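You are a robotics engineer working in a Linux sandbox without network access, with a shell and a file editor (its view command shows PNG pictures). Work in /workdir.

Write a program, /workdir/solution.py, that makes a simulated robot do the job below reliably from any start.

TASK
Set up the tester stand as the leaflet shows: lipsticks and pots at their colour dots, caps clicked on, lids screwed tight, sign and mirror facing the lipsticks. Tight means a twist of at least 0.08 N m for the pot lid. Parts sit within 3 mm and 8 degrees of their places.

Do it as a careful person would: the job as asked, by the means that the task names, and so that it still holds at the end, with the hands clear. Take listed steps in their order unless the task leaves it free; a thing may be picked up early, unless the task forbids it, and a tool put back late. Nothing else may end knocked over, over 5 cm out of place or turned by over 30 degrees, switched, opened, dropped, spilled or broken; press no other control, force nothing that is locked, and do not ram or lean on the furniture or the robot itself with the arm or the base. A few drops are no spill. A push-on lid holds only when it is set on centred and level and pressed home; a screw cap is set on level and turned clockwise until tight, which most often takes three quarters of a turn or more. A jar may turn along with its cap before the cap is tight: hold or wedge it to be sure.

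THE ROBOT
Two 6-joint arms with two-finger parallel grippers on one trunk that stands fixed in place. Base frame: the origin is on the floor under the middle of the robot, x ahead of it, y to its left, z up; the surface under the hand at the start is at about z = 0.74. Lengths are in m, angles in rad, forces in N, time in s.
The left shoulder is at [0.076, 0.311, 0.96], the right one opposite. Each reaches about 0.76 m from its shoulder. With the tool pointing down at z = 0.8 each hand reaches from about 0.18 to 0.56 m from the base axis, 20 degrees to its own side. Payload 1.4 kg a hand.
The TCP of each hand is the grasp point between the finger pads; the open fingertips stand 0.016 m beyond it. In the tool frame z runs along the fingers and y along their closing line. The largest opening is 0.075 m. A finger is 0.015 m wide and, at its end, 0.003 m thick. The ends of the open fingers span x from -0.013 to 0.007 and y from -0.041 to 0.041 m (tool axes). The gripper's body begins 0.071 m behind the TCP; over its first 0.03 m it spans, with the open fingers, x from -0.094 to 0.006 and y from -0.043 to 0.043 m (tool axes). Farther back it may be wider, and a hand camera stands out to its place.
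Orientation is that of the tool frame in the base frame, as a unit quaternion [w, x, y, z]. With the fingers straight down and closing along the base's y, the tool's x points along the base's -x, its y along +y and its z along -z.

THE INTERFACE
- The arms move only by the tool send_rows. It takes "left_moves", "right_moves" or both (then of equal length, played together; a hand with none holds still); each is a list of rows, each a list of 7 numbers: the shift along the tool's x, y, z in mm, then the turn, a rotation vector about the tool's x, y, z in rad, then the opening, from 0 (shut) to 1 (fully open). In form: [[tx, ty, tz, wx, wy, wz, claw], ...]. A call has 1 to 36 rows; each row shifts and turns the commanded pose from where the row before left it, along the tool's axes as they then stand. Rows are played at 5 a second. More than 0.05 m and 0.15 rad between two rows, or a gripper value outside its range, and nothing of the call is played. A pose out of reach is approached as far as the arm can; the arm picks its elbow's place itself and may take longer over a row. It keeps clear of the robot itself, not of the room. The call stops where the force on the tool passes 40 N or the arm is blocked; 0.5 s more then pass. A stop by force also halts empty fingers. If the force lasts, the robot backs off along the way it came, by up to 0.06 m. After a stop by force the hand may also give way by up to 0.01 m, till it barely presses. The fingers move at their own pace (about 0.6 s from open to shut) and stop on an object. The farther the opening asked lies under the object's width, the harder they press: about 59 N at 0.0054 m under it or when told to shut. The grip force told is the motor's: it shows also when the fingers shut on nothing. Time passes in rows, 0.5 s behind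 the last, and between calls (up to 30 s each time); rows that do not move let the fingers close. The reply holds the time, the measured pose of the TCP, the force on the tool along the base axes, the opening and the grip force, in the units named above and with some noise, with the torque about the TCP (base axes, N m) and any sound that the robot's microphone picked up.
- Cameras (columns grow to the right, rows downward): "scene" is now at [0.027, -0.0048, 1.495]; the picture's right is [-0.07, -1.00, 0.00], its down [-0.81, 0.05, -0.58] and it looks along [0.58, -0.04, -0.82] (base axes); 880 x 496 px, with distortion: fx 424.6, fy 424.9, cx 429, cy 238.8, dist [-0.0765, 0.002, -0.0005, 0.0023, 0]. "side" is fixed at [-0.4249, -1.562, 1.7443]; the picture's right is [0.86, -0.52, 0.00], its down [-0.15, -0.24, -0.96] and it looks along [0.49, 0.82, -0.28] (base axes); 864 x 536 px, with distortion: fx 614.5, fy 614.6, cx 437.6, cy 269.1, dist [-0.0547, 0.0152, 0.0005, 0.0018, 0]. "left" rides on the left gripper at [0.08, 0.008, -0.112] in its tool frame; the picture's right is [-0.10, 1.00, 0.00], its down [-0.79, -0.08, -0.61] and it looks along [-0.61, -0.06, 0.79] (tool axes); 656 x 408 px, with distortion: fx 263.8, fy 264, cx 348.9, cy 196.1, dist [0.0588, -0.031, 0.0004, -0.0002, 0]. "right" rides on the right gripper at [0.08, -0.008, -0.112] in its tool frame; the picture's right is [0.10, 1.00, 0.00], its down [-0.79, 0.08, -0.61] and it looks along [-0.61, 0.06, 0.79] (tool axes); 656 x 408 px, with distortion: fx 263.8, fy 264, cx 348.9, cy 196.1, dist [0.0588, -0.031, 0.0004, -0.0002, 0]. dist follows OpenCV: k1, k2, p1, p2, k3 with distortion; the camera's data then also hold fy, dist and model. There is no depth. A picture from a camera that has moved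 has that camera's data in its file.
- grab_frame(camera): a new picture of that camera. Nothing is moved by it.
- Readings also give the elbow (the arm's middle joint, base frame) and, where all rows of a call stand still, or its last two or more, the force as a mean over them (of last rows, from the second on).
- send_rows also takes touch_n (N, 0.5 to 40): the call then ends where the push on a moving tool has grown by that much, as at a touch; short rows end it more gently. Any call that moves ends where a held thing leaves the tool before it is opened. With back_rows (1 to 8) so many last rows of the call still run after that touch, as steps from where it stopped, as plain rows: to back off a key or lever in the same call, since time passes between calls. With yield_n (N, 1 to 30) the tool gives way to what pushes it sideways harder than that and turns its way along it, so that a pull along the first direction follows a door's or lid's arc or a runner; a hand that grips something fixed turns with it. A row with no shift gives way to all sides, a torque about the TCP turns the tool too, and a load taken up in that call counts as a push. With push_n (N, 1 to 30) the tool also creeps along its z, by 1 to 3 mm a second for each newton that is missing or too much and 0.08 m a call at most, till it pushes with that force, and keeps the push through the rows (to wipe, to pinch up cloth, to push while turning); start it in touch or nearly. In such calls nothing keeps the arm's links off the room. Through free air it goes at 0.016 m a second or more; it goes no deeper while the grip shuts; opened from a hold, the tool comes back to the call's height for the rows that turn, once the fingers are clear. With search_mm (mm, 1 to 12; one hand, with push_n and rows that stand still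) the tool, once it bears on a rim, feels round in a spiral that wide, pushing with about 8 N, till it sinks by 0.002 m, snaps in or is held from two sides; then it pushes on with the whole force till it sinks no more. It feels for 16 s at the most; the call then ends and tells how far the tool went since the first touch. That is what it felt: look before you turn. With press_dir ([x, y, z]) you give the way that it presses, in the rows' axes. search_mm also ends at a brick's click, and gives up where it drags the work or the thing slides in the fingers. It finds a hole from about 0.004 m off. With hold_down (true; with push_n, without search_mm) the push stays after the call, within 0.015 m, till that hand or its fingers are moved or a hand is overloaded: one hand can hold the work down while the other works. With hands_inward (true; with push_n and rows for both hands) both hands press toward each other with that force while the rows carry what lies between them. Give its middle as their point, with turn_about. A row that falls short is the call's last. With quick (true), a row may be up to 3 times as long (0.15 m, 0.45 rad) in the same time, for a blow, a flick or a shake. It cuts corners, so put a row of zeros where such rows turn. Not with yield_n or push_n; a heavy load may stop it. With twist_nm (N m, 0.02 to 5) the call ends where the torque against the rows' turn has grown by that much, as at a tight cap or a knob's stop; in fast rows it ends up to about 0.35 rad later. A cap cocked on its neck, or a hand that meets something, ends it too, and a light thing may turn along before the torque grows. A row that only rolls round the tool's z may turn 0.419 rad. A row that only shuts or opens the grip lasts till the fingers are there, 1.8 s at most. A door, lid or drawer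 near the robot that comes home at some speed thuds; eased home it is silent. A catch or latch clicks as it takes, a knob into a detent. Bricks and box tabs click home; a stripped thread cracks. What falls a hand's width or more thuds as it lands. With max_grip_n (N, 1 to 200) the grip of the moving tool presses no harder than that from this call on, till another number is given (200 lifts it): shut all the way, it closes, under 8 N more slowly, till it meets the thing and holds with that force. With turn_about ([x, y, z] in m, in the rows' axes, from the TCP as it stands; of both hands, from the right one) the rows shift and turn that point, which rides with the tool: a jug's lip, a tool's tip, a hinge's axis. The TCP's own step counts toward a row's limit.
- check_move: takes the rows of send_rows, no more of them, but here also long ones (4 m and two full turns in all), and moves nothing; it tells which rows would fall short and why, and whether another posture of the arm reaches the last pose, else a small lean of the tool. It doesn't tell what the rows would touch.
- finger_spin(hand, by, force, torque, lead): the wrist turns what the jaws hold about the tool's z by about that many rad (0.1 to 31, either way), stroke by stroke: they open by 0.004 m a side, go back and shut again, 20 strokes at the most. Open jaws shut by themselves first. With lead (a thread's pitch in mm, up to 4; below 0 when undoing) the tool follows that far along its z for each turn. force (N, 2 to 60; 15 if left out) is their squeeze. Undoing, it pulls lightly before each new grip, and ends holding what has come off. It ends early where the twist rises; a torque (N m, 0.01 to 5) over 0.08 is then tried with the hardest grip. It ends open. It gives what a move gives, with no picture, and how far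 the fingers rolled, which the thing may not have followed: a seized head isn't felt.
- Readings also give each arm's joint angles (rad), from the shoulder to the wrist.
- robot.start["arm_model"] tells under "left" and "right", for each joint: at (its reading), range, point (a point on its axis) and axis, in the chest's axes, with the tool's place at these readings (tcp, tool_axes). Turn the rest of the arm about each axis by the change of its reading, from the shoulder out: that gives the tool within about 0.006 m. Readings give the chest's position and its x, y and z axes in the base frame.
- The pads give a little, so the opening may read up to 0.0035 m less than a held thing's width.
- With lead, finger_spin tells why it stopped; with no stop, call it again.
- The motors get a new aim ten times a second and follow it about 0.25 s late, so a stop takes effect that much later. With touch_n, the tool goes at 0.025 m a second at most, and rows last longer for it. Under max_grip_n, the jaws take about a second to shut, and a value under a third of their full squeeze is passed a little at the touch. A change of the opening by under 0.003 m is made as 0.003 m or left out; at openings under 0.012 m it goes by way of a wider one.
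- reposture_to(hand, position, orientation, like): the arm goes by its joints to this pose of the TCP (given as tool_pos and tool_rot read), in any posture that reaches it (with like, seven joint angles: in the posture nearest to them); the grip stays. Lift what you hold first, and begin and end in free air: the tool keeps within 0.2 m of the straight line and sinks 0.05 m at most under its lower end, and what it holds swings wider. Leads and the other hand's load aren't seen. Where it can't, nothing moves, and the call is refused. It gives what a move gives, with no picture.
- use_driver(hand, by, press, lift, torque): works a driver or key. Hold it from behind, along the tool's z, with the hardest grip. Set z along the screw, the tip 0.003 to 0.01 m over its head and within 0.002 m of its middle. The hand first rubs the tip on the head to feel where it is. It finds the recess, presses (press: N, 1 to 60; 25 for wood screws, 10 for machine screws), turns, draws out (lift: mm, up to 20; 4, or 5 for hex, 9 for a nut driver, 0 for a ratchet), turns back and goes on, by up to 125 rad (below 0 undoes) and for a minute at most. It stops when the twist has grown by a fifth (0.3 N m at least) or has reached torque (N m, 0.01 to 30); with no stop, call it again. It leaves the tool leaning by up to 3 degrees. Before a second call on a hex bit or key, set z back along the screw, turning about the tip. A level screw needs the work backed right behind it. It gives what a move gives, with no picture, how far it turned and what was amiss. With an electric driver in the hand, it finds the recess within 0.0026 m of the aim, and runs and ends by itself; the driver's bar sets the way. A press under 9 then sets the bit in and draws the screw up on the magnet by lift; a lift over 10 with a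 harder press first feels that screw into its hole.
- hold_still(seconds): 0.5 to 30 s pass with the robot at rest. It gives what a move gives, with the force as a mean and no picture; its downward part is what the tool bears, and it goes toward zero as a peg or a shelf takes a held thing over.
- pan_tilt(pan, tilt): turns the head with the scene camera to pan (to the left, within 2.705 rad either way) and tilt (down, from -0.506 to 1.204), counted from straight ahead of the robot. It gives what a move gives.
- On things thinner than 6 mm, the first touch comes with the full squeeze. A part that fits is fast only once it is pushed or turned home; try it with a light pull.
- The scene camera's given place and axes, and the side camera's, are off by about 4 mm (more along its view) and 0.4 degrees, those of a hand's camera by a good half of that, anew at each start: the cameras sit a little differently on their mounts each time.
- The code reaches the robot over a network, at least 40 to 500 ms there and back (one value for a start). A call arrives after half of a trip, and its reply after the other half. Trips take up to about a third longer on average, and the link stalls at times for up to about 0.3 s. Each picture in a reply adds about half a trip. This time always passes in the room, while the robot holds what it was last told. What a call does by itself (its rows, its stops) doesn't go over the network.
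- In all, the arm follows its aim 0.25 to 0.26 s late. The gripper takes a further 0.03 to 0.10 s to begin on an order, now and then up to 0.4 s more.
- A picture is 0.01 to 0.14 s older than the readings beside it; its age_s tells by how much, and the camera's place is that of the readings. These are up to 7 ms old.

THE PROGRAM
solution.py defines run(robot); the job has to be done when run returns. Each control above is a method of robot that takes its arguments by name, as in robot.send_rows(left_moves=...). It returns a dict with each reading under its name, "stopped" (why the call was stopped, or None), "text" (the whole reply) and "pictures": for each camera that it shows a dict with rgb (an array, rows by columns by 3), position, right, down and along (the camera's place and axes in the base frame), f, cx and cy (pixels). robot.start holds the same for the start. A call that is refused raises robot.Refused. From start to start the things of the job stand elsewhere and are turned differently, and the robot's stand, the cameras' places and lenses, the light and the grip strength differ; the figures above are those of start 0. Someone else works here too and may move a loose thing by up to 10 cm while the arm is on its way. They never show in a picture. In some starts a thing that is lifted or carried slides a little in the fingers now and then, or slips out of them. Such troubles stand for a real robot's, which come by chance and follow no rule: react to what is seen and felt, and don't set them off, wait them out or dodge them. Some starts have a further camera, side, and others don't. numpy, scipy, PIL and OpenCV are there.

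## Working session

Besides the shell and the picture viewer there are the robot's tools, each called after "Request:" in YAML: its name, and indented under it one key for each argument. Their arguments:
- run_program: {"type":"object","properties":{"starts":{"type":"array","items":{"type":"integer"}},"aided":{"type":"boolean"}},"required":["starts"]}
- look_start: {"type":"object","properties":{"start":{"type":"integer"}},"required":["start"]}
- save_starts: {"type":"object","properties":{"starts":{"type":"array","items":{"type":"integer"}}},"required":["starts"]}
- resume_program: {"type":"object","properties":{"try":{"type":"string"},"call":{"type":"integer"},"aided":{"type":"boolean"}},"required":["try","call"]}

Start 0 reads:
clock: 0.0
left_tool_pos: [0.2551, 0.4677, 0.961]
left_tool_rot: [-0.012, -0.008, 1.0, 0.002]
left_force: [0.6, -0.1, 1.0]
left_wrist_torque: [-0.03, 0.0, -0.01]
left_gripper_width: 0.075
left_gripper_force: 0.0
left_joint angles: [-0.604, 0.098, 0.0, 1.803, 1.26, 1.588, -0.588]
left_elbow: [0.098, 0.3261, 1.223]
right_tool_pos: [0.2656, -0.4571, 0.9598]
right_tool_rot: [-0.009, 0.005, 1.0, 0.0]
right_force: [-0.2, -0.8, -0.4]
right_wrist_torque: [0.01, 0.0, -0.04]
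right_gripper_width: 0.075
right_gripper_force: 0.1
right_joint angles: [-0.557, 0.106, 0.0, 1.798, 1.253, 1.581, -0.546]
right_elbow: [0.1011, -0.3249, 1.223]
chest position: [-0.0002, 0.0001, 0.9599]
chest axes: [[1.0, 0.0, 0.0], [0.0, 1.0, 0.0], [0.0, 0.0, 1.0]]
head pan, tilt: [-0.066, 0.955]
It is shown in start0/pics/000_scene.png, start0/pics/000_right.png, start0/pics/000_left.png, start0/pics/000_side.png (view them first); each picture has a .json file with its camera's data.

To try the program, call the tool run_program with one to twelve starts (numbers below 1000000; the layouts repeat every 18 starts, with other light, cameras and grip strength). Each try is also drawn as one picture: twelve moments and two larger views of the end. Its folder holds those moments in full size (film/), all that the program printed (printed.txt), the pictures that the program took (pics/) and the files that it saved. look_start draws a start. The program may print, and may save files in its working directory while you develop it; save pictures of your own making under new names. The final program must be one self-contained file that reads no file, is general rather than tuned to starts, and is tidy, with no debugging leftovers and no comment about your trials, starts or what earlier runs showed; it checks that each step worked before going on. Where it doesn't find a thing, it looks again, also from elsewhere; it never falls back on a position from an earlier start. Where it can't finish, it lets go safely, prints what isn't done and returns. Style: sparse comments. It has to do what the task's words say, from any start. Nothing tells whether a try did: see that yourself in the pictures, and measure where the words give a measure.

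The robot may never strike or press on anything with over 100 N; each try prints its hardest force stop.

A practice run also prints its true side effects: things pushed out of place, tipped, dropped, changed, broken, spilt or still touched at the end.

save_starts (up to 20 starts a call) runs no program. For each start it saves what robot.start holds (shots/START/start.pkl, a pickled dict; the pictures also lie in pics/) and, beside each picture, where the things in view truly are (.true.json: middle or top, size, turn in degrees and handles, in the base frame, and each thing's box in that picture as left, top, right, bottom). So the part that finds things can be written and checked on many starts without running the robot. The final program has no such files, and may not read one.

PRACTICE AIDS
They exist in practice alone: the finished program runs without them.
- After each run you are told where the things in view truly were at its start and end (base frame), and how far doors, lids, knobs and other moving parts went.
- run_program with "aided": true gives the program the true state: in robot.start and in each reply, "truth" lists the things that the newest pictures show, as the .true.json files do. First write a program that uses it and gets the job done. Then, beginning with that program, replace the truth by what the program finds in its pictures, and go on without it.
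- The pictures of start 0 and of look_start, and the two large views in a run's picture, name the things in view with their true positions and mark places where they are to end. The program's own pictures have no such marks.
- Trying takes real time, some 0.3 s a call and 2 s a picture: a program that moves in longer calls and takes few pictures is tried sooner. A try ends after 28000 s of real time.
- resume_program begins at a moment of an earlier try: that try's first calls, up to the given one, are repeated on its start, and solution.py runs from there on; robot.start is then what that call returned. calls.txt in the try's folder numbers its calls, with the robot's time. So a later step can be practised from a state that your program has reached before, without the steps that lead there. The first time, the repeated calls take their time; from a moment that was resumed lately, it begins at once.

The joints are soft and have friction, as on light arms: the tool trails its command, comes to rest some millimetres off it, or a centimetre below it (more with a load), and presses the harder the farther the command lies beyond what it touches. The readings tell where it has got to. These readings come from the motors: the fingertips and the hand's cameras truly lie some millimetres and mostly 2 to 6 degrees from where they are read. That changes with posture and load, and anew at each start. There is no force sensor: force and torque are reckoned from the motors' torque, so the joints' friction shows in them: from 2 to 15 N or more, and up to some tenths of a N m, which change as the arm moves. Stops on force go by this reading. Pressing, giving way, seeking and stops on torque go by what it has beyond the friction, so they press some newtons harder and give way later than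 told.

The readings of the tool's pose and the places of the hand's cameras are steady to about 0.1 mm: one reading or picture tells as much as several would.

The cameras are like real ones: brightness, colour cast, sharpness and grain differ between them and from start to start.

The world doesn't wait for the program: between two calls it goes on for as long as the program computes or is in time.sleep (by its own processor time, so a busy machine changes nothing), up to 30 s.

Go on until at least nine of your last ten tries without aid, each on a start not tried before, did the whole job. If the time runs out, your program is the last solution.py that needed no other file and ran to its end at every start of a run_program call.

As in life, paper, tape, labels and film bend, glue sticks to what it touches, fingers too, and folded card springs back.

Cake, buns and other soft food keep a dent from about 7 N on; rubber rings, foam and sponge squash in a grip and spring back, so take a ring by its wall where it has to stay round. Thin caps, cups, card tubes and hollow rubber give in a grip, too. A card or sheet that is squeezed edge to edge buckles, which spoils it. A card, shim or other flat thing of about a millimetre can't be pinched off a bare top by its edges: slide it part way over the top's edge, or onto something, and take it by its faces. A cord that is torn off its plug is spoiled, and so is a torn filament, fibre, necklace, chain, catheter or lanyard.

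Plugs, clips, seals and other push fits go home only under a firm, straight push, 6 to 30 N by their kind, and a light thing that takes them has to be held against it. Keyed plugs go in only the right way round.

```bash
cd /workdir; ls -laR . | head -50; for f in start0/pics/*.json; do echo $f; cat $f; echo; done; nproc; free -g; python3 -V; pip list 2>/dev/null
```

```text
.:
total 16
drwxr-xr-x  4 agent agent 4096 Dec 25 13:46 .
drwxr-xr-x 22 root  root  4096 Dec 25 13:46 ..
drwxr-xr-x  2 agent agent 4096 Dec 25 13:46 pics
drwxr-xr-x  3 agent agent 4096 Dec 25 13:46 start0

./pics:
total 8
drwxr-xr-x 2 agent agent 4096 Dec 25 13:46 .
drwxr-xr-x 4 agent agent 4096 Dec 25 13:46 ..

./start0:
total 12
drwxr-xr-x 3 agent agent 4096 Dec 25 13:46 .
drwxr-xr-x 4 agent agent 4096 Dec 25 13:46 ..
drwxr-xr-x 2 agent agent 4096 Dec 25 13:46 pics

./start0/pics:
total 2148
drwxr-xr-x 2 agent agent   4096 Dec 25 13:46 .
drwxr-xr-x 3 agent agent   4096 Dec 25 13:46 ..
-rw-r--r-- 1 agent agent    277 Jan  1  1970 000_left.json
-rw-r--r-- 1 agent agent 372811 Jan  1  1970 000_left.png
-rw-r--r-- 1 agent agent    276 Jan  1  1970 000_right.json
-rw-r--r-- 1 agent agent 323725 Jan  1  1970 000_right.png
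-rw-r--r-- 1 agent agent    276 Jan  1  1970 000_scene.json
-rw-r--r-- 1 agent agent 697596 Jan  1  1970 000_scene.png
-rw-r--r-- 1 agent agent    276 Jan  1  1970 000_side.json
-rw-r--r-- 1 agent agent 767533 Jan  1  1970 000_side.png
start0/pics/000_left.json
{"position": [0.1786, 0.4744, 1.0745], "right": [0.0823, 0.9966, 0.0016], "down": [0.8026, -0.0671, 0.5928], "along": [0.5908, -0.0474, -0.8053], "f": 263.8, "cx": 348.9, "cy": 196.1, "fy": 264.0, "dist": [0.0588, -0.031, 0.0004, -0.0002, 0], "model": "radial", "age_s": 0.019}
start0/pics/000_right.json
{"position": [0.1878, -0.4632, 1.0731], "right": [-0.0854, 0.9964, 0.0014], "down": [0.7996, 0.0677, 0.5967], "along": [0.5944, 0.052, -0.8025], "f": 263.8, "cx": 348.9, "cy": 196.1, "fy": 264.0, "dist": [0.0588, -0.031, 0.0004, -0.0002, 0], "model": "radial", "age_s": 0.019}
start0/pics/000_scene.json
{"position": [0.027, -0.0048, 1.495], "right": [-0.0655, -0.9979, 0.0], "down": [-0.8141, 0.0534, -0.5783], "along": [0.5771, -0.0379, -0.8158], "f": 424.6, "cx": 429.0, "cy": 238.8, "fy": 424.9, "dist": [-0.0765, 0.002, -0.0005, 0.0023, 0], "model": "radial", "age_s": 0.024}
start0/pics/000_side.json
{"position": [-0.4249, -1.562, 1.7443], "right": [0.8566, -0.516, 0.0], "down": [-0.1461, -0.2425, -0.9591], "along": [0.4949, 0.8215, -0.2831], "f": 614.5, "cx": 437.6, "cy": 269.1, "fy": 614.6, "dist": [-0.0547, 0.0152, 0.0005, 0.0018, 0], "model": "radial", "age_s": 0.109}
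2
               total        used        free      shared  buff/cache   available
Mem:               3           0           3           0           0           3
Swap:              0           0           0
Python 3.13.15
```

View /workdir/start0/pics/000_scene.png

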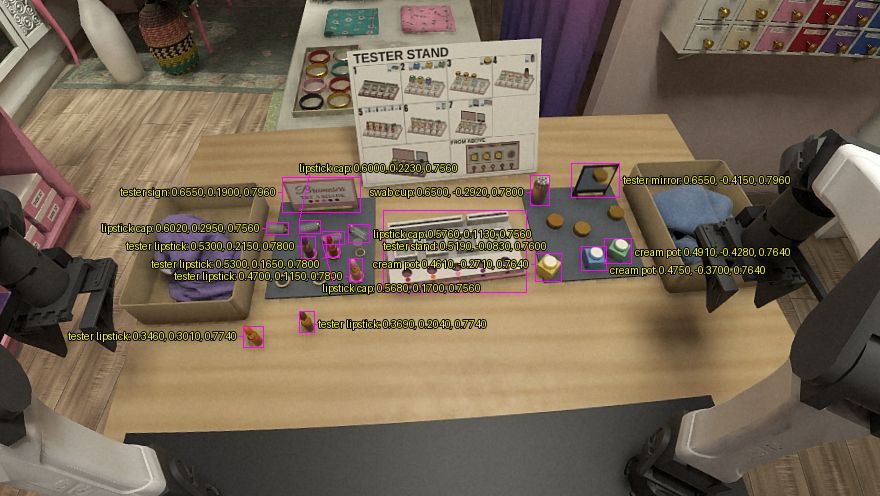

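View /workdir/start0/pics/000_right.png

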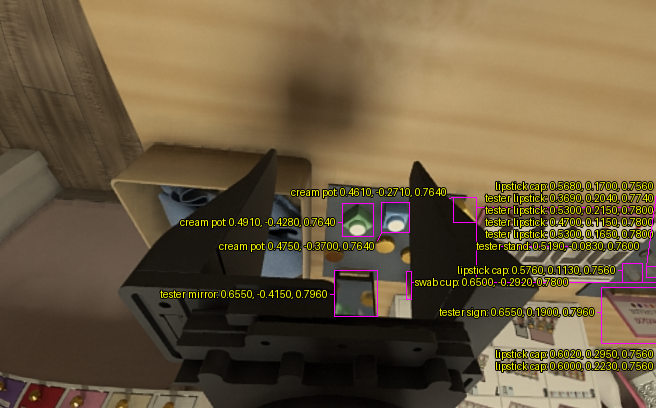

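View /workdir/start0/pics/000_left.png

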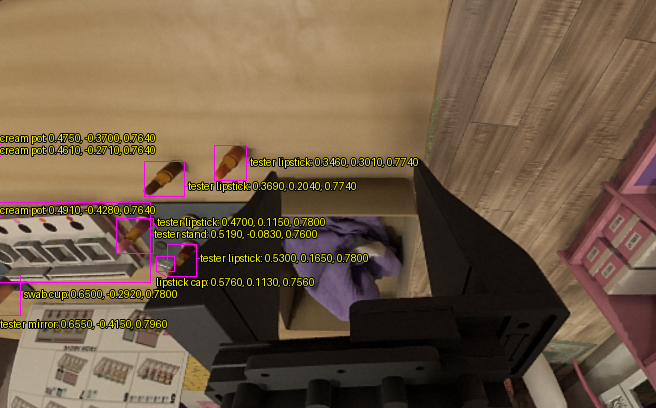

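View /workdir/start0/pics/000_side.png

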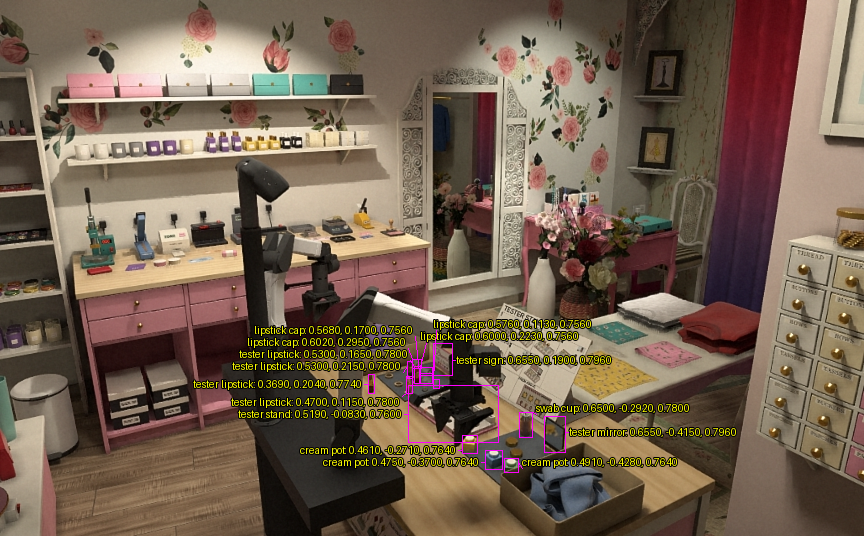

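Request:
save_starts:
  starts: [0,1,2,3,4,5,6,7,8,9,10,11,12,13,14,15,16,17]

```text
shots/0: start.pkl, pics/000_scene.true.json, pics/000_right.true.json, pics/000_left.true.json, pics/000_side.true.json
shots/1: start.pkl, pics/000_scene.true.json, pics/000_right.true.json, pics/000_left.true.json, pics/000_side.true.json
shots/2: start.pkl, pics/000_scene.true.json, pics/000_right.true.json, pics/000_left.true.json, pics/000_side.true.json
shots/3: start.pkl, pics/000_scene.true.json, pics/000_right.true.json, pics/000_left.true.json, pics/000_side.true.json
shots/4: start.pkl, pics/000_scene.true.json, pics/000_right.true.json, pics/000_left.true.json, pics/000_side.true.json
shots/5: start.pkl, pics/000_scene.true.json, pics/000_right.true.json, pics/000_left.true.json, pics/000_side.true.json
shots/6: start.pkl, pics/000_scene.true.json, pics/000_right.true.json, pics/000_left.true.json, pics/000_side.true.json
shots/7: start.pkl, pics/000_scene.true.json, pics/000_right.true.json, pics/000_left.true.json, pics/000_side.true.json
shots/8: start.pkl, pics/000_scene.true.json, pics/000_right.true.json, pics/000_left.true.json, pics/000_side.true.json
shots/9: start.pkl, pics/000_scene.true.json, pics/000_right.true.json, pics/000_left.true.json, pics/000_side.true.json
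shots/10: start.pkl, pics/000_scene.true.json, pics/000_right.true.json, pics/000_left.true.json, pics/000_side.true.json
shots/11: start.pkl, pics/000_scene.true.json, pics/000_right.true.json, pics/000_left.true.json, pics/000_side.true.json
shots/12: start.pkl, pics/000_scene.true.json, pics/000_right.true.json, pics/000_left.true.json, pics/000_side.true.json
shots/13: start.pkl, pics/000_scene.true.json, pics/000_right.true.json, pics/000_left.true.json, pics/000_side.true.json
shots/14: start.pkl, pics/000_scene.true.json, pics/000_right.true.json, pics/000_left.true.json, pics/000_side.true.json
shots/15: start.pkl, pics/000_scene.true.json, pics/000_right.true.json, pics/000_left.true.json, pics/000_side.true.json
shots/16: start.pkl, pics/000_scene.true.json, pics/000_right.true.json, pics/000_left.true.json, pics/000_side.true.json
shots/17: start.pkl, pics/000_scene.true.json, pics/000_right.true.json, pics/000_left.true.json, pics/000_side.true.json
```

```bash
cd /workdir; ls -R shots | head -40; cat shots/0/pics/*scene.true.json; python3 -c "
import numpy, scipy, cv2, PIL; print(numpy.__version__, scipy.__version__, cv2.__version__, PIL.__version__)"; python3 -c "import matplotlib; print(matplotlib.__version__)"; python3 -c "import torch"; python3 -c "import sklearn"; which gcc g++ cc
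```

```text
shots:
0
1
10
11
12
13
14
15
16
17
2
3
4
5
6
7
8
9

shots/0:
pics
start.pkl

shots/0/pics:
000_left.json
000_left.png
000_left.true.json
000_right.json
000_right.png
000_right.true.json
000_scene.json
000_scene.png
000_scene.true.json
000_side.json
000_side.png
000_side.true.json

shots/1:
pics
{"time_s": 0.0, "things": [{"name": "tester stand", "centre": [0.519, -0.083, 0.76], "size": [0.28, 0.15, 0.04], "yaw": -86.0, "tilt": 0, "foot_top_z": [0.74, 0.78], "box": [383, 210, 526, 292]}, {"name": "tester lipstick", "centre": [0.53, 0.165, 0.78], "size": [0.019, 0.019, 0.068], "yaw": -90.0, "tilt": 0, "foot_top_z": [0.746, 0.814], "box": [326, 235, 339, 257]}, {"name": "tester lipstick", "centre": [0.346, 0.301, 0.774], "size": [0.019, 0.019, 0.068], "yaw": 80.0, "tilt": 0, "foot_top_z": [0.74, 0.808], "box": [243, 326, 263, 347]}, {"name": "tester lipstick", "centre": [0.47, 0.115, 0.78], "size": [0.019, 0.019, 0.068], "yaw": -90.0, "tilt": 0, "foot_top_z": [0.746, 0.814], "box": [349, 258, 362, 281]}, {"name": "tester lipstick", "centre": [0.53, 0.215, 0.78], "size": [0.019, 0.019, 0.068], "yaw": -90.0, "tilt": 0, "foot_top_z": [0.746, 0.814], "box": [301, 236, 315, 258]}, {"name": "tester lipstick", "centre": [0.369, 0.204, 0.774], "size": [0.019, 0.019, 0.068], "yaw": 170.0, "tilt": 0, "foot_top_z": [0.74, 0.808], "box": [299, 311, 314, 332]}, {"name": "cream pot", "centre": [0.491, -0.428, 0.764], "size": [0.036, 0.036, 0.036], "yaw": 50.0, "tilt": 0, "foot_top_z": [0.746, 0.782], "box": [604, 238, 631, 263]}, {"name": "cream pot", "centre": [0.461, -0.271, 0.764], "size": [0.036, 0.036, 0.036], "yaw": 135.0, "tilt": 0, "foot_top_z": [0.746, 0.782], "box": [535, 253, 561, 281]}, {"name": "cream pot", "centre": [0.475, -0.37, 0.764], "size": [0.036, 0.036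, 0.036], "yaw": -90.0, "tilt": 0, "foot_top_z": [0.746, 0.782], "box": [581, 246, 606, 270]}, {"name": "swab cup", "centre": [0.65, -0.292, 0.78], "size": [0.034, 0.034, 0.069], "yaw": -179.0, "tilt": 0, "foot_top_z": [0.746, 0.815], "box": [530, 175, 549, 205]}, {"name": "tester sign", "centre": [0.655, 0.19, 0.796], "size": [0.15, 0.004, 0.1], "yaw": -90.0, "tilt": 0, "foot_top_z": [0.746, 0.846], "box": [282, 177, 360, 212]}, {"name": "tester mirror", "centre": [0.655, -0.415, 0.796], "size": [0.08, 0.004, 0.1], "yaw": -90.0, "tilt": 0, "foot_top_z": [0.746, 0.846], "box": [571, 163, 619, 197]}, {"name": "lipstick cap", "centre": [0.602, 0.295, 0.756], "size": [0.02, 0.02, 0.043], "yaw": 79.0, "tilt": 90, "foot_top_z": [0.746, 0.766], "box": [266, 222, 288, 234]}, {"name": "lipstick cap", "centre": [0.6, 0.223, 0.756], "size": [0.02, 0.02, 0.043], "yaw": 100.0, "tilt": 90, "foot_top_z": [0.746, 0.766], "box": [299, 220, 320, 233]}, {"name": "lipstick cap", "centre": [0.568, 0.17, 0.756], "size": [0.02, 0.02, 0.043], "yaw": -78.0, "tilt": 90, "foot_top_z": [0.746, 0.766], "box": [322, 231, 344, 244]}, {"name": "lipstick cap", "centre": [0.576, 0.113, 0.756], "size": [0.02, 0.02, 0.043], "yaw": -125.0, "tilt": 90, "foot_top_z": [0.746, 0.766], "box": [348, 224, 369, 242]}]}2.3.5 1.16.1 4.12.0 12.3.0Traceback (most recent call last):
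  File "<string>", line 1, in <module>
    import matplotlib; print(matplotlib.__version__)
    ^^^^^^^^^^^^^^^^^
ModuleNotFoundError: No module named 'matplotlib'
Traceback (most recent call last):
  File "<string>", line 1, in <module>
    import torch
ModuleNotFoundError: No module named 'torch'
Traceback (most recent call last):
  File "<string>", line 1, in <module>
    import sklearn
ModuleNotFoundError: No module named 'sklearn'
which: no gcc in (/usr/local/sbin:/usr/local/bin:/usr/sbin:/usr/bin:/sbin:/bin)
which: no g++ in (/usr/local/sbin:/usr/local/bin:/usr/sbin:/usr/bin:/sbin:/bin)
which: no cc in (/usr/local/sbin:/usr/local/bin:/usr/sbin:/usr/bin:/sbin:/bin)
```

```bash
cd /workdir; python3 -c "
import pickle, json
d=pickle.load(open('shots/0/start.pkl','rb'))
for k,v in d.items():
    if k=='pictures':
        for c,p in v.items(): print(c,{a:(b if a!='rgb' else b.shape) for a,b in p.items()})
    else: print(k, v)
for s in range(18):
    t=json.load(open(f'shots/{s}/pics/000_scene.true.json'))
    print('---',s)
    for x in t['things']: print('  ',x['name'],x['centre'],x['size'],x['yaw'],x['tilt'],x['foot_top_z'], {k:v for k,v in x.items() if k not in ('name','centre','size','yaw','tilt','foot_top_z','box')} or '')
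" | head -150
mkdir -p v; python3 -c "
import cv2
im=cv2.imread('shots/0/pics/000_scene.png')
cv2.imwrite('v/a.png',cv2.resize(im[20:360,230:660],None,fx=3.5,fy=3.5,interpolation=cv2.INTER_CUBIC))
"
```

```text
stopped None
text clock: 0.0
left_tool_pos: [0.2551, 0.4677, 0.961]
left_tool_rot: [-0.012, -0.008, 1.0, 0.002]
left_force: [0.6, -0.1, 1.0]
left_wrist_torque: [-0.03, 0.0, -0.01]
left_gripper_width: 0.075
left_gripper_force: 0.0
left_joint angles: [-0.604, 0.098, 0.0, 1.803, 1.26, 1.588, -0.588]
left_elbow: [0.098, 0.3261, 1.223]
right_tool_pos: [0.2656, -0.4571, 0.9598]
right_tool_rot: [-0.009, 0.005, 1.0, 0.0]
right_force: [-0.2, -0.8, -0.4]
right_wrist_torque: [0.01, 0.0, -0.04]
right_gripper_width: 0.075
right_gripper_force: 0.1
right_joint angles: [-0.557, 0.106, 0.0, 1.798, 1.253, 1.581, -0.546]
right_elbow: [0.1011, -0.3249, 1.223]
chest position: [-0.0002, 0.0001, 0.9599]
chest axes: [[1.0, 0.0, 0.0], [0.0, 1.0, 0.0], [0.0, 0.0, 1.0]]
head pan, tilt: [-0.066, 0.955]
clock 0.0
left_tool_pos [0.2551, 0.4677, 0.961]
left_tool_rot [-0.012, -0.008, 1.0, 0.002]
left_force [0.6, -0.1, 1.0]
left_wrist_torque [-0.03, 0.0, -0.01]
left_gripper_width 0.075
left_gripper_force 0.0
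left_joint angles [-0.604, 0.098, 0.0, 1.803, 1.26, 1.588, -0.588]
left_elbow [0.098, 0.3261, 1.223]
right_tool_pos [0.2656, -0.4571, 0.9598]
right_tool_rot [-0.009, 0.005, 1.0, 0.0]
right_force [-0.2, -0.8, -0.4]
right_wrist_torque [0.01, 0.0, -0.04]
right_gripper_width 0.075
right_gripper_force 0.1
right_joint angles [-0.557, 0.106, 0.0, 1.798, 1.253, 1.581, -0.546]
right_elbow [0.1011, -0.3249, 1.223]
chest position [-0.0002, 0.0001, 0.9599]
chest axes [[1.0, 0.0, 0.0], [0.0, 1.0, 0.0], [0.0, 0.0, 1.0]]
head pan, tilt [-0.066, 0.955]
scene {'position': array([ 0.027 , -0.0048,  1.495 ]), 'right': array([-0.0655, -0.9979,  0.    ]), 'down': array([-0.8141,  0.0534, -0.5783]), 'along': array([ 0.5771, -0.0379, -0.8158]), 'f': 424.6, 'cx': 429.0, 'cy': 238.8, 'fy': 424.9, 'dist': array([-0.0765,  0.002 , -0.0005,  0.0023,  0.    ]), 'model': 'radial', 'age_s': 0.024, 'rgb': (496, 880, 3)}
right {'position': array([ 0.1878, -0.4632,  1.0731]), 'right': array([-0.0854,  0.9964,  0.0014]), 'down': array([0.7996, 0.0677, 0.5967]), 'along': array([ 0.5944,  0.052 , -0.8025]), 'f': 263.8, 'cx': 348.9, 'cy': 196.1, 'fy': 264.0, 'dist': array([ 0.0588, -0.031 ,  0.0004, -0.0002,  0.    ]), 'model': 'radial', 'age_s': 0.019, 'rgb': (408, 656, 3)}
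left {'position': array([0.1786, 0.4744, 1.0745]), 'right': array([0.0823, 0.9966, 0.0016]), 'down': array([ 0.8026, -0.0671,  0.5928]), 'along': array([ 0.5908, -0.0474, -0.8053]), 'f': 263.8, 'cx': 348.9, 'cy': 196.1, 'fy': 264.0, 'dist': array([ 0.0588, -0.031 ,  0.0004, -0.0002,  0.    ]), 'model': 'radial', 'age_s': 0.019, 'rgb': (408, 656, 3)}
side {'position': array([-0.4249, -1.562 ,  1.7443]), 'right': array([ 0.8566, -0.516 ,  0.    ]), 'down': array([-0.1461, -0.2425, -0.9591]), 'along': array([ 0.4949,  0.8215, -0.2831]), 'f': 614.5, 'cx': 437.6, 'cy': 269.1, 'fy': 614.6, 'dist': array([-0.0547,  0.0152,  0.0005,  0.0018,  0.    ]), 'model': 'radial', 'age_s': 0.109, 'rgb': (536, 864, 3)}
arm_model {'left': {'at': [-0.60406, 0.09704, 0.0, 1.80275, 1.2596, 1.58755, -0.58765], 'range': [[-2.58309, 3.01942], [-1.53589, 2.05949], [0.0, 0.0], [0.03491, 3.05433], [-1.53589, 1.53589], [0.03491, 3.10669], [-2.05949, 2.05949]], 'point': [[0.06, 0.3, -0.0409], [0.0765, 0.3113, 0.0], [0.0765, 0.3113, 0.0], [0.0975, 0.3259, 0.2628], [0.3043, 0.4686, 0.2404], [0.3357, 0.4903, 0.1657], [0.3024, 0.468, 0.1311]], 'axis': [[0.0, 0.0, -1.0], [-0.568, 0.8231, 0.0], [0.0, 0.0, 0.0], [-0.568, 0.8231, 0.0], [-0.568, 0.8231, 0.0], [0.8229, 0.5679, -0.0177], [0.0241, -0.0037, 0.9997]], 'slides': [False, False, False, False, False, False, False], 'tcp': [0.2552, 0.4677, 0.0012], 'tool_axes': [[-0.9996, -0.0163, 0.024], [-0.0162, 0.9999, 0.0041], [-0.0241, 0.0037, -0.9997]]}, 'right': {'at': [-0.55676, 0.10577, 0.0, 1.79821, 1.2535, 1.58109, -0.54559], 'range': [[-2.58309, 3.01942], [-1.53589, 2.05949], [0.0, 0.0], [0.03491, 3.05433], [-1.53589, 1.53589], [0.03491, 3.10669], [-2.05949, 2.05949]], 'point': [[0.06, -0.3, -0.0409], [0.077, -0.3105, 0.0], [0.077, -0.3105, 0.0], [0.1007, -0.3253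, 0.2625], [0.3139, -0.458, 0.2391], [0.3464, -0.4783, 0.1645], [0.3122, -0.4574, 0.1298]], 'axis': [[0.0, 0.0, 1.0], [0.5285, 0.8489, 0.0], [0.0, 0.0, 0.0], [0.5285, 0.8489, 0.0], [0.5285, 0.8489, 0.0], [-0.8488, 0.5284, 0.0159], [-0.019, -0.0004, -0.9998]], 'slides': [False, False, False, False, False, False, False], 'tcp': [0.2657, -0.457, -0.0003], 'tool_axes': [[-0.9998, 0.0111, 0.019], [0.0111, 0.9999, -0.0006], [-0.019, -0.0004, -0.9998]]}}
--- 0
   tester stand [0.519, -0.083, 0.76] [0.28, 0.15, 0.04] -86.0 0 [0.74, 0.78] 
   tester lipstick [0.53, 0.165, 0.78] [0.019, 0.019, 0.068] -90.0 0 [0.746, 0.814] 
   tester lipstick [0.346, 0.301, 0.774] [0.019, 0.019, 0.068] 80.0 0 [0.74, 0.808] 
   tester lipstick [0.47, 0.115, 0.78] [0.019, 0.019, 0.068] -90.0 0 [0.746, 0.814] 
   tester lipstick [0.53, 0.215, 0.78] [0.019, 0.019, 0.068] -90.0 0 [0.746, 0.814] 
   tester lipstick [0.369, 0.204, 0.774] [0.019, 0.019, 0.068] 170.0 0 [0.74, 0.808] 
   cream pot [0.491, -0.428, 0.764] [0.036, 0.036, 0.036] 50.0 0 [0.746, 0.782] 
   cream pot [0.461, -0.271, 0.764] [0.036, 0.036, 0.036] 135.0 0 [0.746, 0.782] 
   cream pot [0.475, -0.37, 0.764] [0.036, 0.036, 0.036] -90.0 0 [0.746, 0.782] 
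   swab cup [0.65, -0.292, 0.78] [0.034, 0.034, 0.069] -179.0 0 [0.746, 0.815] 
   tester sign [0.655, 0.19, 0.796] [0.15, 0.004, 0.1] -90.0 0 [0.746, 0.846] 
   tester mirror [0.655, -0.415, 0.796] [0.08, 0.004, 0.1] -90.0 0 [0.746, 0.846] 
   lipstick cap [0.602, 0.295, 0.756] [0.02, 0.02, 0.043] 79.0 90 [0.746, 0.766] 
   lipstick cap [0.6, 0.223, 0.756] [0.02, 0.02, 0.043] 100.0 90 [0.746, 0.766] 
   lipstick cap [0.568, 0.17, 0.756] [0.02, 0.02, 0.043] -78.0 90 [0.746, 0.766] 
   lipstick cap [0.576, 0.113, 0.756] [0.02, 0.02, 0.043] -125.0 90 [0.746, 0.766] 
--- 1
   tester stand [0.528, -0.136, 0.76] [0.28, 0.15, 0.04] -165.0 0 [0.74, 0.78] 
   tester lipstick [0.53, 0.165, 0.78] [0.019, 0.019, 0.068] -90.0 0 [0.746, 0.814] 
   tester lipstick [0.448, 0.29, 0.78] [0.019, 0.019, 0.068] 177.0 0 [0.746, 0.814] 
   tester lipstick [0.47, 0.115, 0.78] [0.019, 0.019, 0.068] -90.0 0 [0.746, 0.814] 
   tester lipstick [0.53, 0.24, 0.78] [0.019, 0.019, 0.068] 38.0 0 [0.746, 0.814] 
   tester lipstick [0.468, 0.159, 0.78] [0.019, 0.019, 0.068] -109.0 0 [0.746, 0.814] 
   cream pot [0.475, -0.44, 0.764] [0.036, 0.036, 0.036] -90.0 0 [0.746, 0.782] 
   cream pot [0.466, -0.282, 0.764] [0.036, 0.036, 0.036] 0.0 0 [0.746, 0.782] 
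   cream pot [0.487, -0.373, 0.764] [0.036, 0.036, 0.036] 90.0 0 [0.746, 0.782] 
   swab cup [0.602, -0.315, 0.78] [0.034, 0.034, 0.069] 125.0 0 [0.746, 0.815] 
   tester sign [0.655, 0.19, 0.796] [0.15, 0.004, 0.1] -90.0 0 [0.746, 0.846] 
   tester mirror [0.655, -0.415, 0.796] [0.08, 0.004, 0.1] -90.0 0 [0.746, 0.846] 
   lipstick cap [0.607, 0.277, 0.756] [0.02, 0.02, 0.043] 96.0 90 [0.743, 0.768] 
   lipstick cap [0.593, 0.185, 0.756] [0.02, 0.02, 0.043] -36.0 90 [0.743, 0.768] 
   lipstick cap [0.576, 0.143, 0.756] [0.02, 0.02, 0.043] -42.0 90 [0.743, 0.768] 
   lipstick cap [0.632, 0.029, 0.75] [0.02, 0.02, 0.043] 101.0 90 [0.737, 0.762] 
--- 2
   tester stand [0.54, -0.09, 0.76] [0.28, 0.15, 0.04] -90.0 0 [0.74, 0.78] 
   tester lipstick [0.536, 0.165, 0.78] [0.019, 0.019, 0.068] -87.0 0 [0.746, 0.814] 
   tester lipstick [0.395, 0.291, 0.774] [0.019, 0.019, 0.068] 166.0 0 [0.74, 0.808] 
   tester lipstick [0.483, 0.083, 0.78] [0.019, 0.019, 0.068] -9.0 0 [0.746, 0.814] 
   tester lipstick [0.533, 0.215, 0.78] [0.019, 0.019, 0.068] -87.0 0 [0.746, 0.814] 
   tester lipstick [0.382, 0.204, 0.774] [0.019, 0.019, 0.068] 51.0 0 [0.74, 0.808] 
   cream pot [0.485, -0.443, 0.764] [0.036, 0.036, 0.036] 102.0 0 [0.746, 0.782] 
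   cream pot [0.463, -0.269, 0.764] [0.036, 0.036, 0.036] -171.0 0 [0.746, 0.782] 
   cream pot [0.472, -0.364, 0.764] [0.036, 0.036, 0.036] -88.0 0 [0.746, 0.782] 
   swab cup [0.669, -0.253, 0.78] [0.034, 0.034, 0.069] -175.0 0 [0.746, 0.815] 
   tester sign [0.659, 0.197, 0.796] [0.15, 0.004, 0.1] -87.0 0 [0.746, 0.846] 
   tester mirror [0.653, -0.403, 0.796] [0.08, 0.004, 0.1] -88.0 0 [0.746, 0.846] 
   lipstick cap [0.568, 0.284, 0.756] [0.02, 0.02, 0.043] 111.0 90 [0.746, 0.766] 
   lipstick cap [0.593, 0.224, 0.767] [0.02, 0.02, 0.043] 3.0 0 [0.746, 0.789] 
   lipstick cap [0.578, 0.164, 0.756] [0.02, 0.02, 0.043] 89.0 90 [0.746, 0.766] 
   lipstick cap [0.6, 0.093, 0.756] [0.02, 0.02, 0.043] -152.0 90 [0.746, 0.766] 
--- 3
   tester stand [0.49, -0.04, 0.76] [0.28, 0.15, 0.04] -90.0 0 [0.74, 0.78] 
   tester lipstick [0.48, 0.215, 0.78] [0.019, 0.019, 0.068] -90.0 0 [0.746, 0.814] 
   tester lipstick [0.428, 0.341, 0.78] [0.019, 0.019, 0.068] 149.0 0 [0.746, 0.814] 
   tester lipstick [0.443, 0.187, 0.78] [0.019, 0.019, 0.068] 72.0 0 [0.746, 0.814] 
   tester lipstick [0.48, 0.265, 0.78] [0.019, 0.019, 0.068] -90.0 0 [0.746, 0.814] 
   tester lipstick [0.389, 0.211, 0.78] [0.019, 0.019, 0.068] 142.0 0 [0.746, 0.814] 
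   cream pot [0.425, -0.39, 0.764] [0.036, 0.036, 0.036] -90.0 0 [0.746, 0.782] 
   cream pot [0.425, -0.25, 0.764] [0.036, 0.036, 0.036] -90.0 0 [0.746, 0.782] 
   cream pot [0.425, -0.32, 0.764] [0.036, 0.036, 0.036] -90.0 0 [0.746, 0.782] 
   swab cup [0.671, -0.221, 0.757] [0.034, 0.034, 0.069] 101.0 90 [0.739, 0.775] 
   tester sign [0.605, 0.24, 0.796] [0.15, 0.004, 0.1] -90.0 0 [0.746, 0.846] 
   tester mirror [0.605, -0.365, 0.796] [0.08, 0.004, 0.1] -90.0 0 [0.746, 0.846] 
   lipstick cap [0.57, 0.331, 0.756] [0.02, 0.02, 0.043] 59.0 90 [0.746, 0.766] 
   lipstick cap [0.54, 0.27, 0.767] [0.02, 0.02, 0.043] 0.0 0 [0.746, 0.789] 
   lipstick cap [0.516, 0.23, 0.756] [0.02, 0.02, 0.043] -56.0 90 [0.746, 0.766] 
   lipstick cap [0.573, 0.179, 0.756] [0.02, 0.02, 0.043] 151.0 90 [0.746, 0.766] 
--- 4
   tester stand [0.537, -0.073, 0.76] [0.28, 0.15, 0.04] 168.0 0 [0.74, 0.78] 
   tester lipstick [0.53, 0.165, 0.78] [0.019, 0.019, 0.068] -90.0 0 [0.746, 0.814] 
   tester lipstick [0.358, 0.303, 0.774] [0.019, 0.019, 0.068] -107.0 0 [0.74, 0.808] 
   tester lipstick [0.47, 0.115, 0.78] [0.019, 0.019, 0.068] -90.0 0 [0.746, 0.814] 
   tester lipstick [0.53, 0.215, 0.78] [0.019, 0.019, 0.068] -90.0 0 [0.746, 0.814] 
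   tester lipstick [0.339, 0.194, 0.774] [0.019, 0.019, 0.068] -140.0 0 [0.74, 0.808] 
   cream pot [0.475, -0.44, 0.764] [0.036, 0.036, 0.036] -90.0 0 [0.746, 0.782] 
   cream pot [0.498, -0.241, 0.762] [0.036, 0.036, 0.036] 130.0 9 [0.74, 0.783] 
   cream pot [0.489, -0.37, 0.764] [0.036, 0.036, 0.036] -60.0 0 [0.746, 0.782] 
   swab cup [0.629, -0.29, 0.78] [0.034, 0.034, 0.069] -130.0 0 [0.746, 0.815] 
   tester sign [0.655, 0.19, 0.796] [0.15, 0.004, 0.1] -90.0 0 [0.746, 0.846] 
   tester mirror [0.655, -0.415, 0.796] [0.08, 0.004, 0.1] -90.0 0 [0.746, 0.846] 
   lipstick cap [0.619, 0.291, 0.755] [0.02, 0.02, 0.043] -45.0 90 [0.742, 0.768] 
   lipstick cap [0.611, 0.229, 0.756] [0.02, 0.02, 0.043] -102.0 89 [0.742, 0.769] 
   lipstick cap [0.568, 0.164, 0.756] [0.02, 0.02, 0.043] -75.0 90 [0.742, 0.77] 
   lipstick cap [0.564, 0.13, 0.756] [0.02, 0.02, 0.043] 123.0 89 [0.742, 0.769] 
--- 5
   tester stand [0.54, -0.09, 0.76] [0.28, 0.15, 0.04] -90.0 0 [0.74, 0.78] 
   tester lipstick [0.53, 0.165, 0.78] [0.019, 0.019, 0.068] -90.0 0 [0.746, 0.814] 
   tester lipstick [0.339, 0.199, 0.774] [0.019, 0.019, 0.068] -159.0 0 [0.74, 0.808] 
   tester lipstick [0.464, 0.081, 0.78] [0.019, 0.019, 0.068] 149.0 0 [0.746, 0.814] 
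   tester lipstick [0.546, 0.236, 0.78] [0.019, 0.019, 0.068] 116.0 0 [0.746, 0.814] 
   tester lipstick [0.283, 0.199, 0.774] [0.019, 0.019, 0.068] -158.0 0 [0.74, 0.808] 
   cream pot [0.475, -0.44, 0.764] [0.036, 0.036, 0.036] -90.0 0 [0.746, 0.782] 
   cream pot [0.475, -0.271, 0.764] [0.036, 0.036, 0.036] 57.0 0 [0.746, 0.782] 
   cream pot [0.465, -0.382, 0.764] [0.036, 0.036, 0.036] 86.0 0 [0.746, 0.782] 
   swab cup [0.73, -0.338, 0.757] [0.034, 0.034, 0.069] 82.0 90 [0.733, 0.78] 
   tester sign [0.655, 0.19, 0.796] [0.15, 0.004, 0.1] -90.0 0 [0.746, 0.846] 
   tester mirror [0.655, -0.415, 0.796] [0.08, 0.004, 0.1] -90.0 0 [0.746, 0.846] 
   lipstick cap [0.594, 0.29, 0.756] [0.02, 0.02, 0.043] 167.0 90 [0.746, 0.766] 
   lipstick cap [0.59, 0.22, 0.767] [0.02, 0.02, 0.043] 0.0 0 [0.746, 0.789] 
   lipstick cap [0.609, 0.17, 0.756] [0.02, 0.02, 0.043] -156.0 90 [0.746, 0.766] 
   lipstick cap [0.592, 0.097, 0.756] [0.02, 0.02, 0.043] 135.0 90 [0.746, 0.766] 
--- 6
   tester stand [0.526, -0.065, 0.76] [0.28, 0.15, 0.04] 165.0 0 [0.74, 0.78] Traceback (most recent call last):
  File "<string>", line 11, in <module>
    for x in t['things']: print('  ',x['name'],x['centre'],x['size'],x['yaw'],x['tilt'],x['foot_top_z'], {k:v for k,v in x.items() if k not in ('name','centre','size','yaw','tilt','foot_top_z','box')} or '')
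                          ~~~~~^^^^^^^^^^^^^^^^^^^^^^^^^^^^^^^^^^^^^^^^^^^^^^^^^^^^^^^^^^^^^^^^^^^^^^^^^^^^^^^^^^^^^^^^^^^^^^^^^^^^^^^^^^^^^^^^^^^^^^^^^^^^^^^^^^^^^^^^^^^^^^^^^^^^^^^^^^^^^^^^^^^^^^^^^^^^^^^^
BrokenPipeError: [Errno 32] Broken pipe
```

View /workdir/v/a.png

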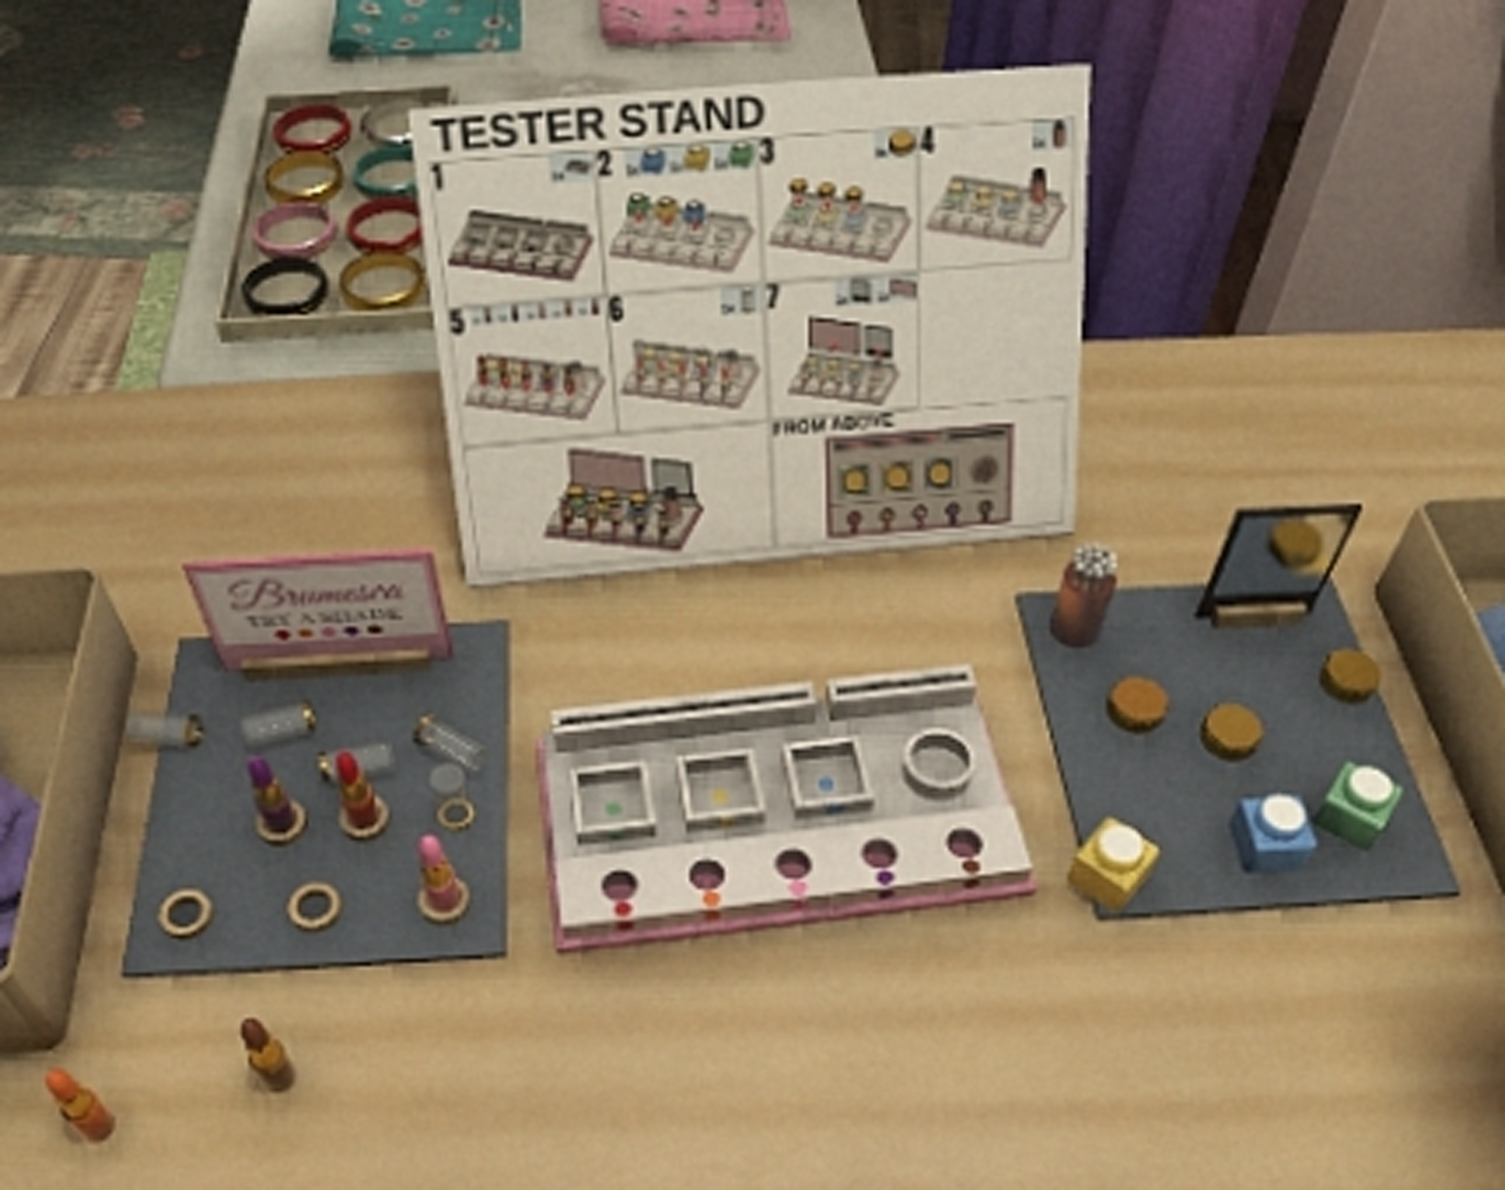

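```bash
cd /workdir; python3 -c "
import cv2, numpy as np
for g in range(5):
    ims=[]
    for s in range(g*4,min(18,g*4+4)):
        im=cv2.imread(f'shots/{s}/pics/000_scene.png')
        c=cv2.resize(im[60:400,200:700],None,fx=2,fy=2,interpolation=cv2.INTER_CUBIC)
        cv2.putText(c,str(s),(10,40),0,1.3,(0,255,255),3)
        ims.append(c)
    while len(ims)<4: ims.append(ims[0]*0)
    cv2.imwrite(f'v/g{g}.png',np.vstack([np.hstack(ims[:2]),np.hstack(ims[2:])]))
"
```

```text
(no output)
```

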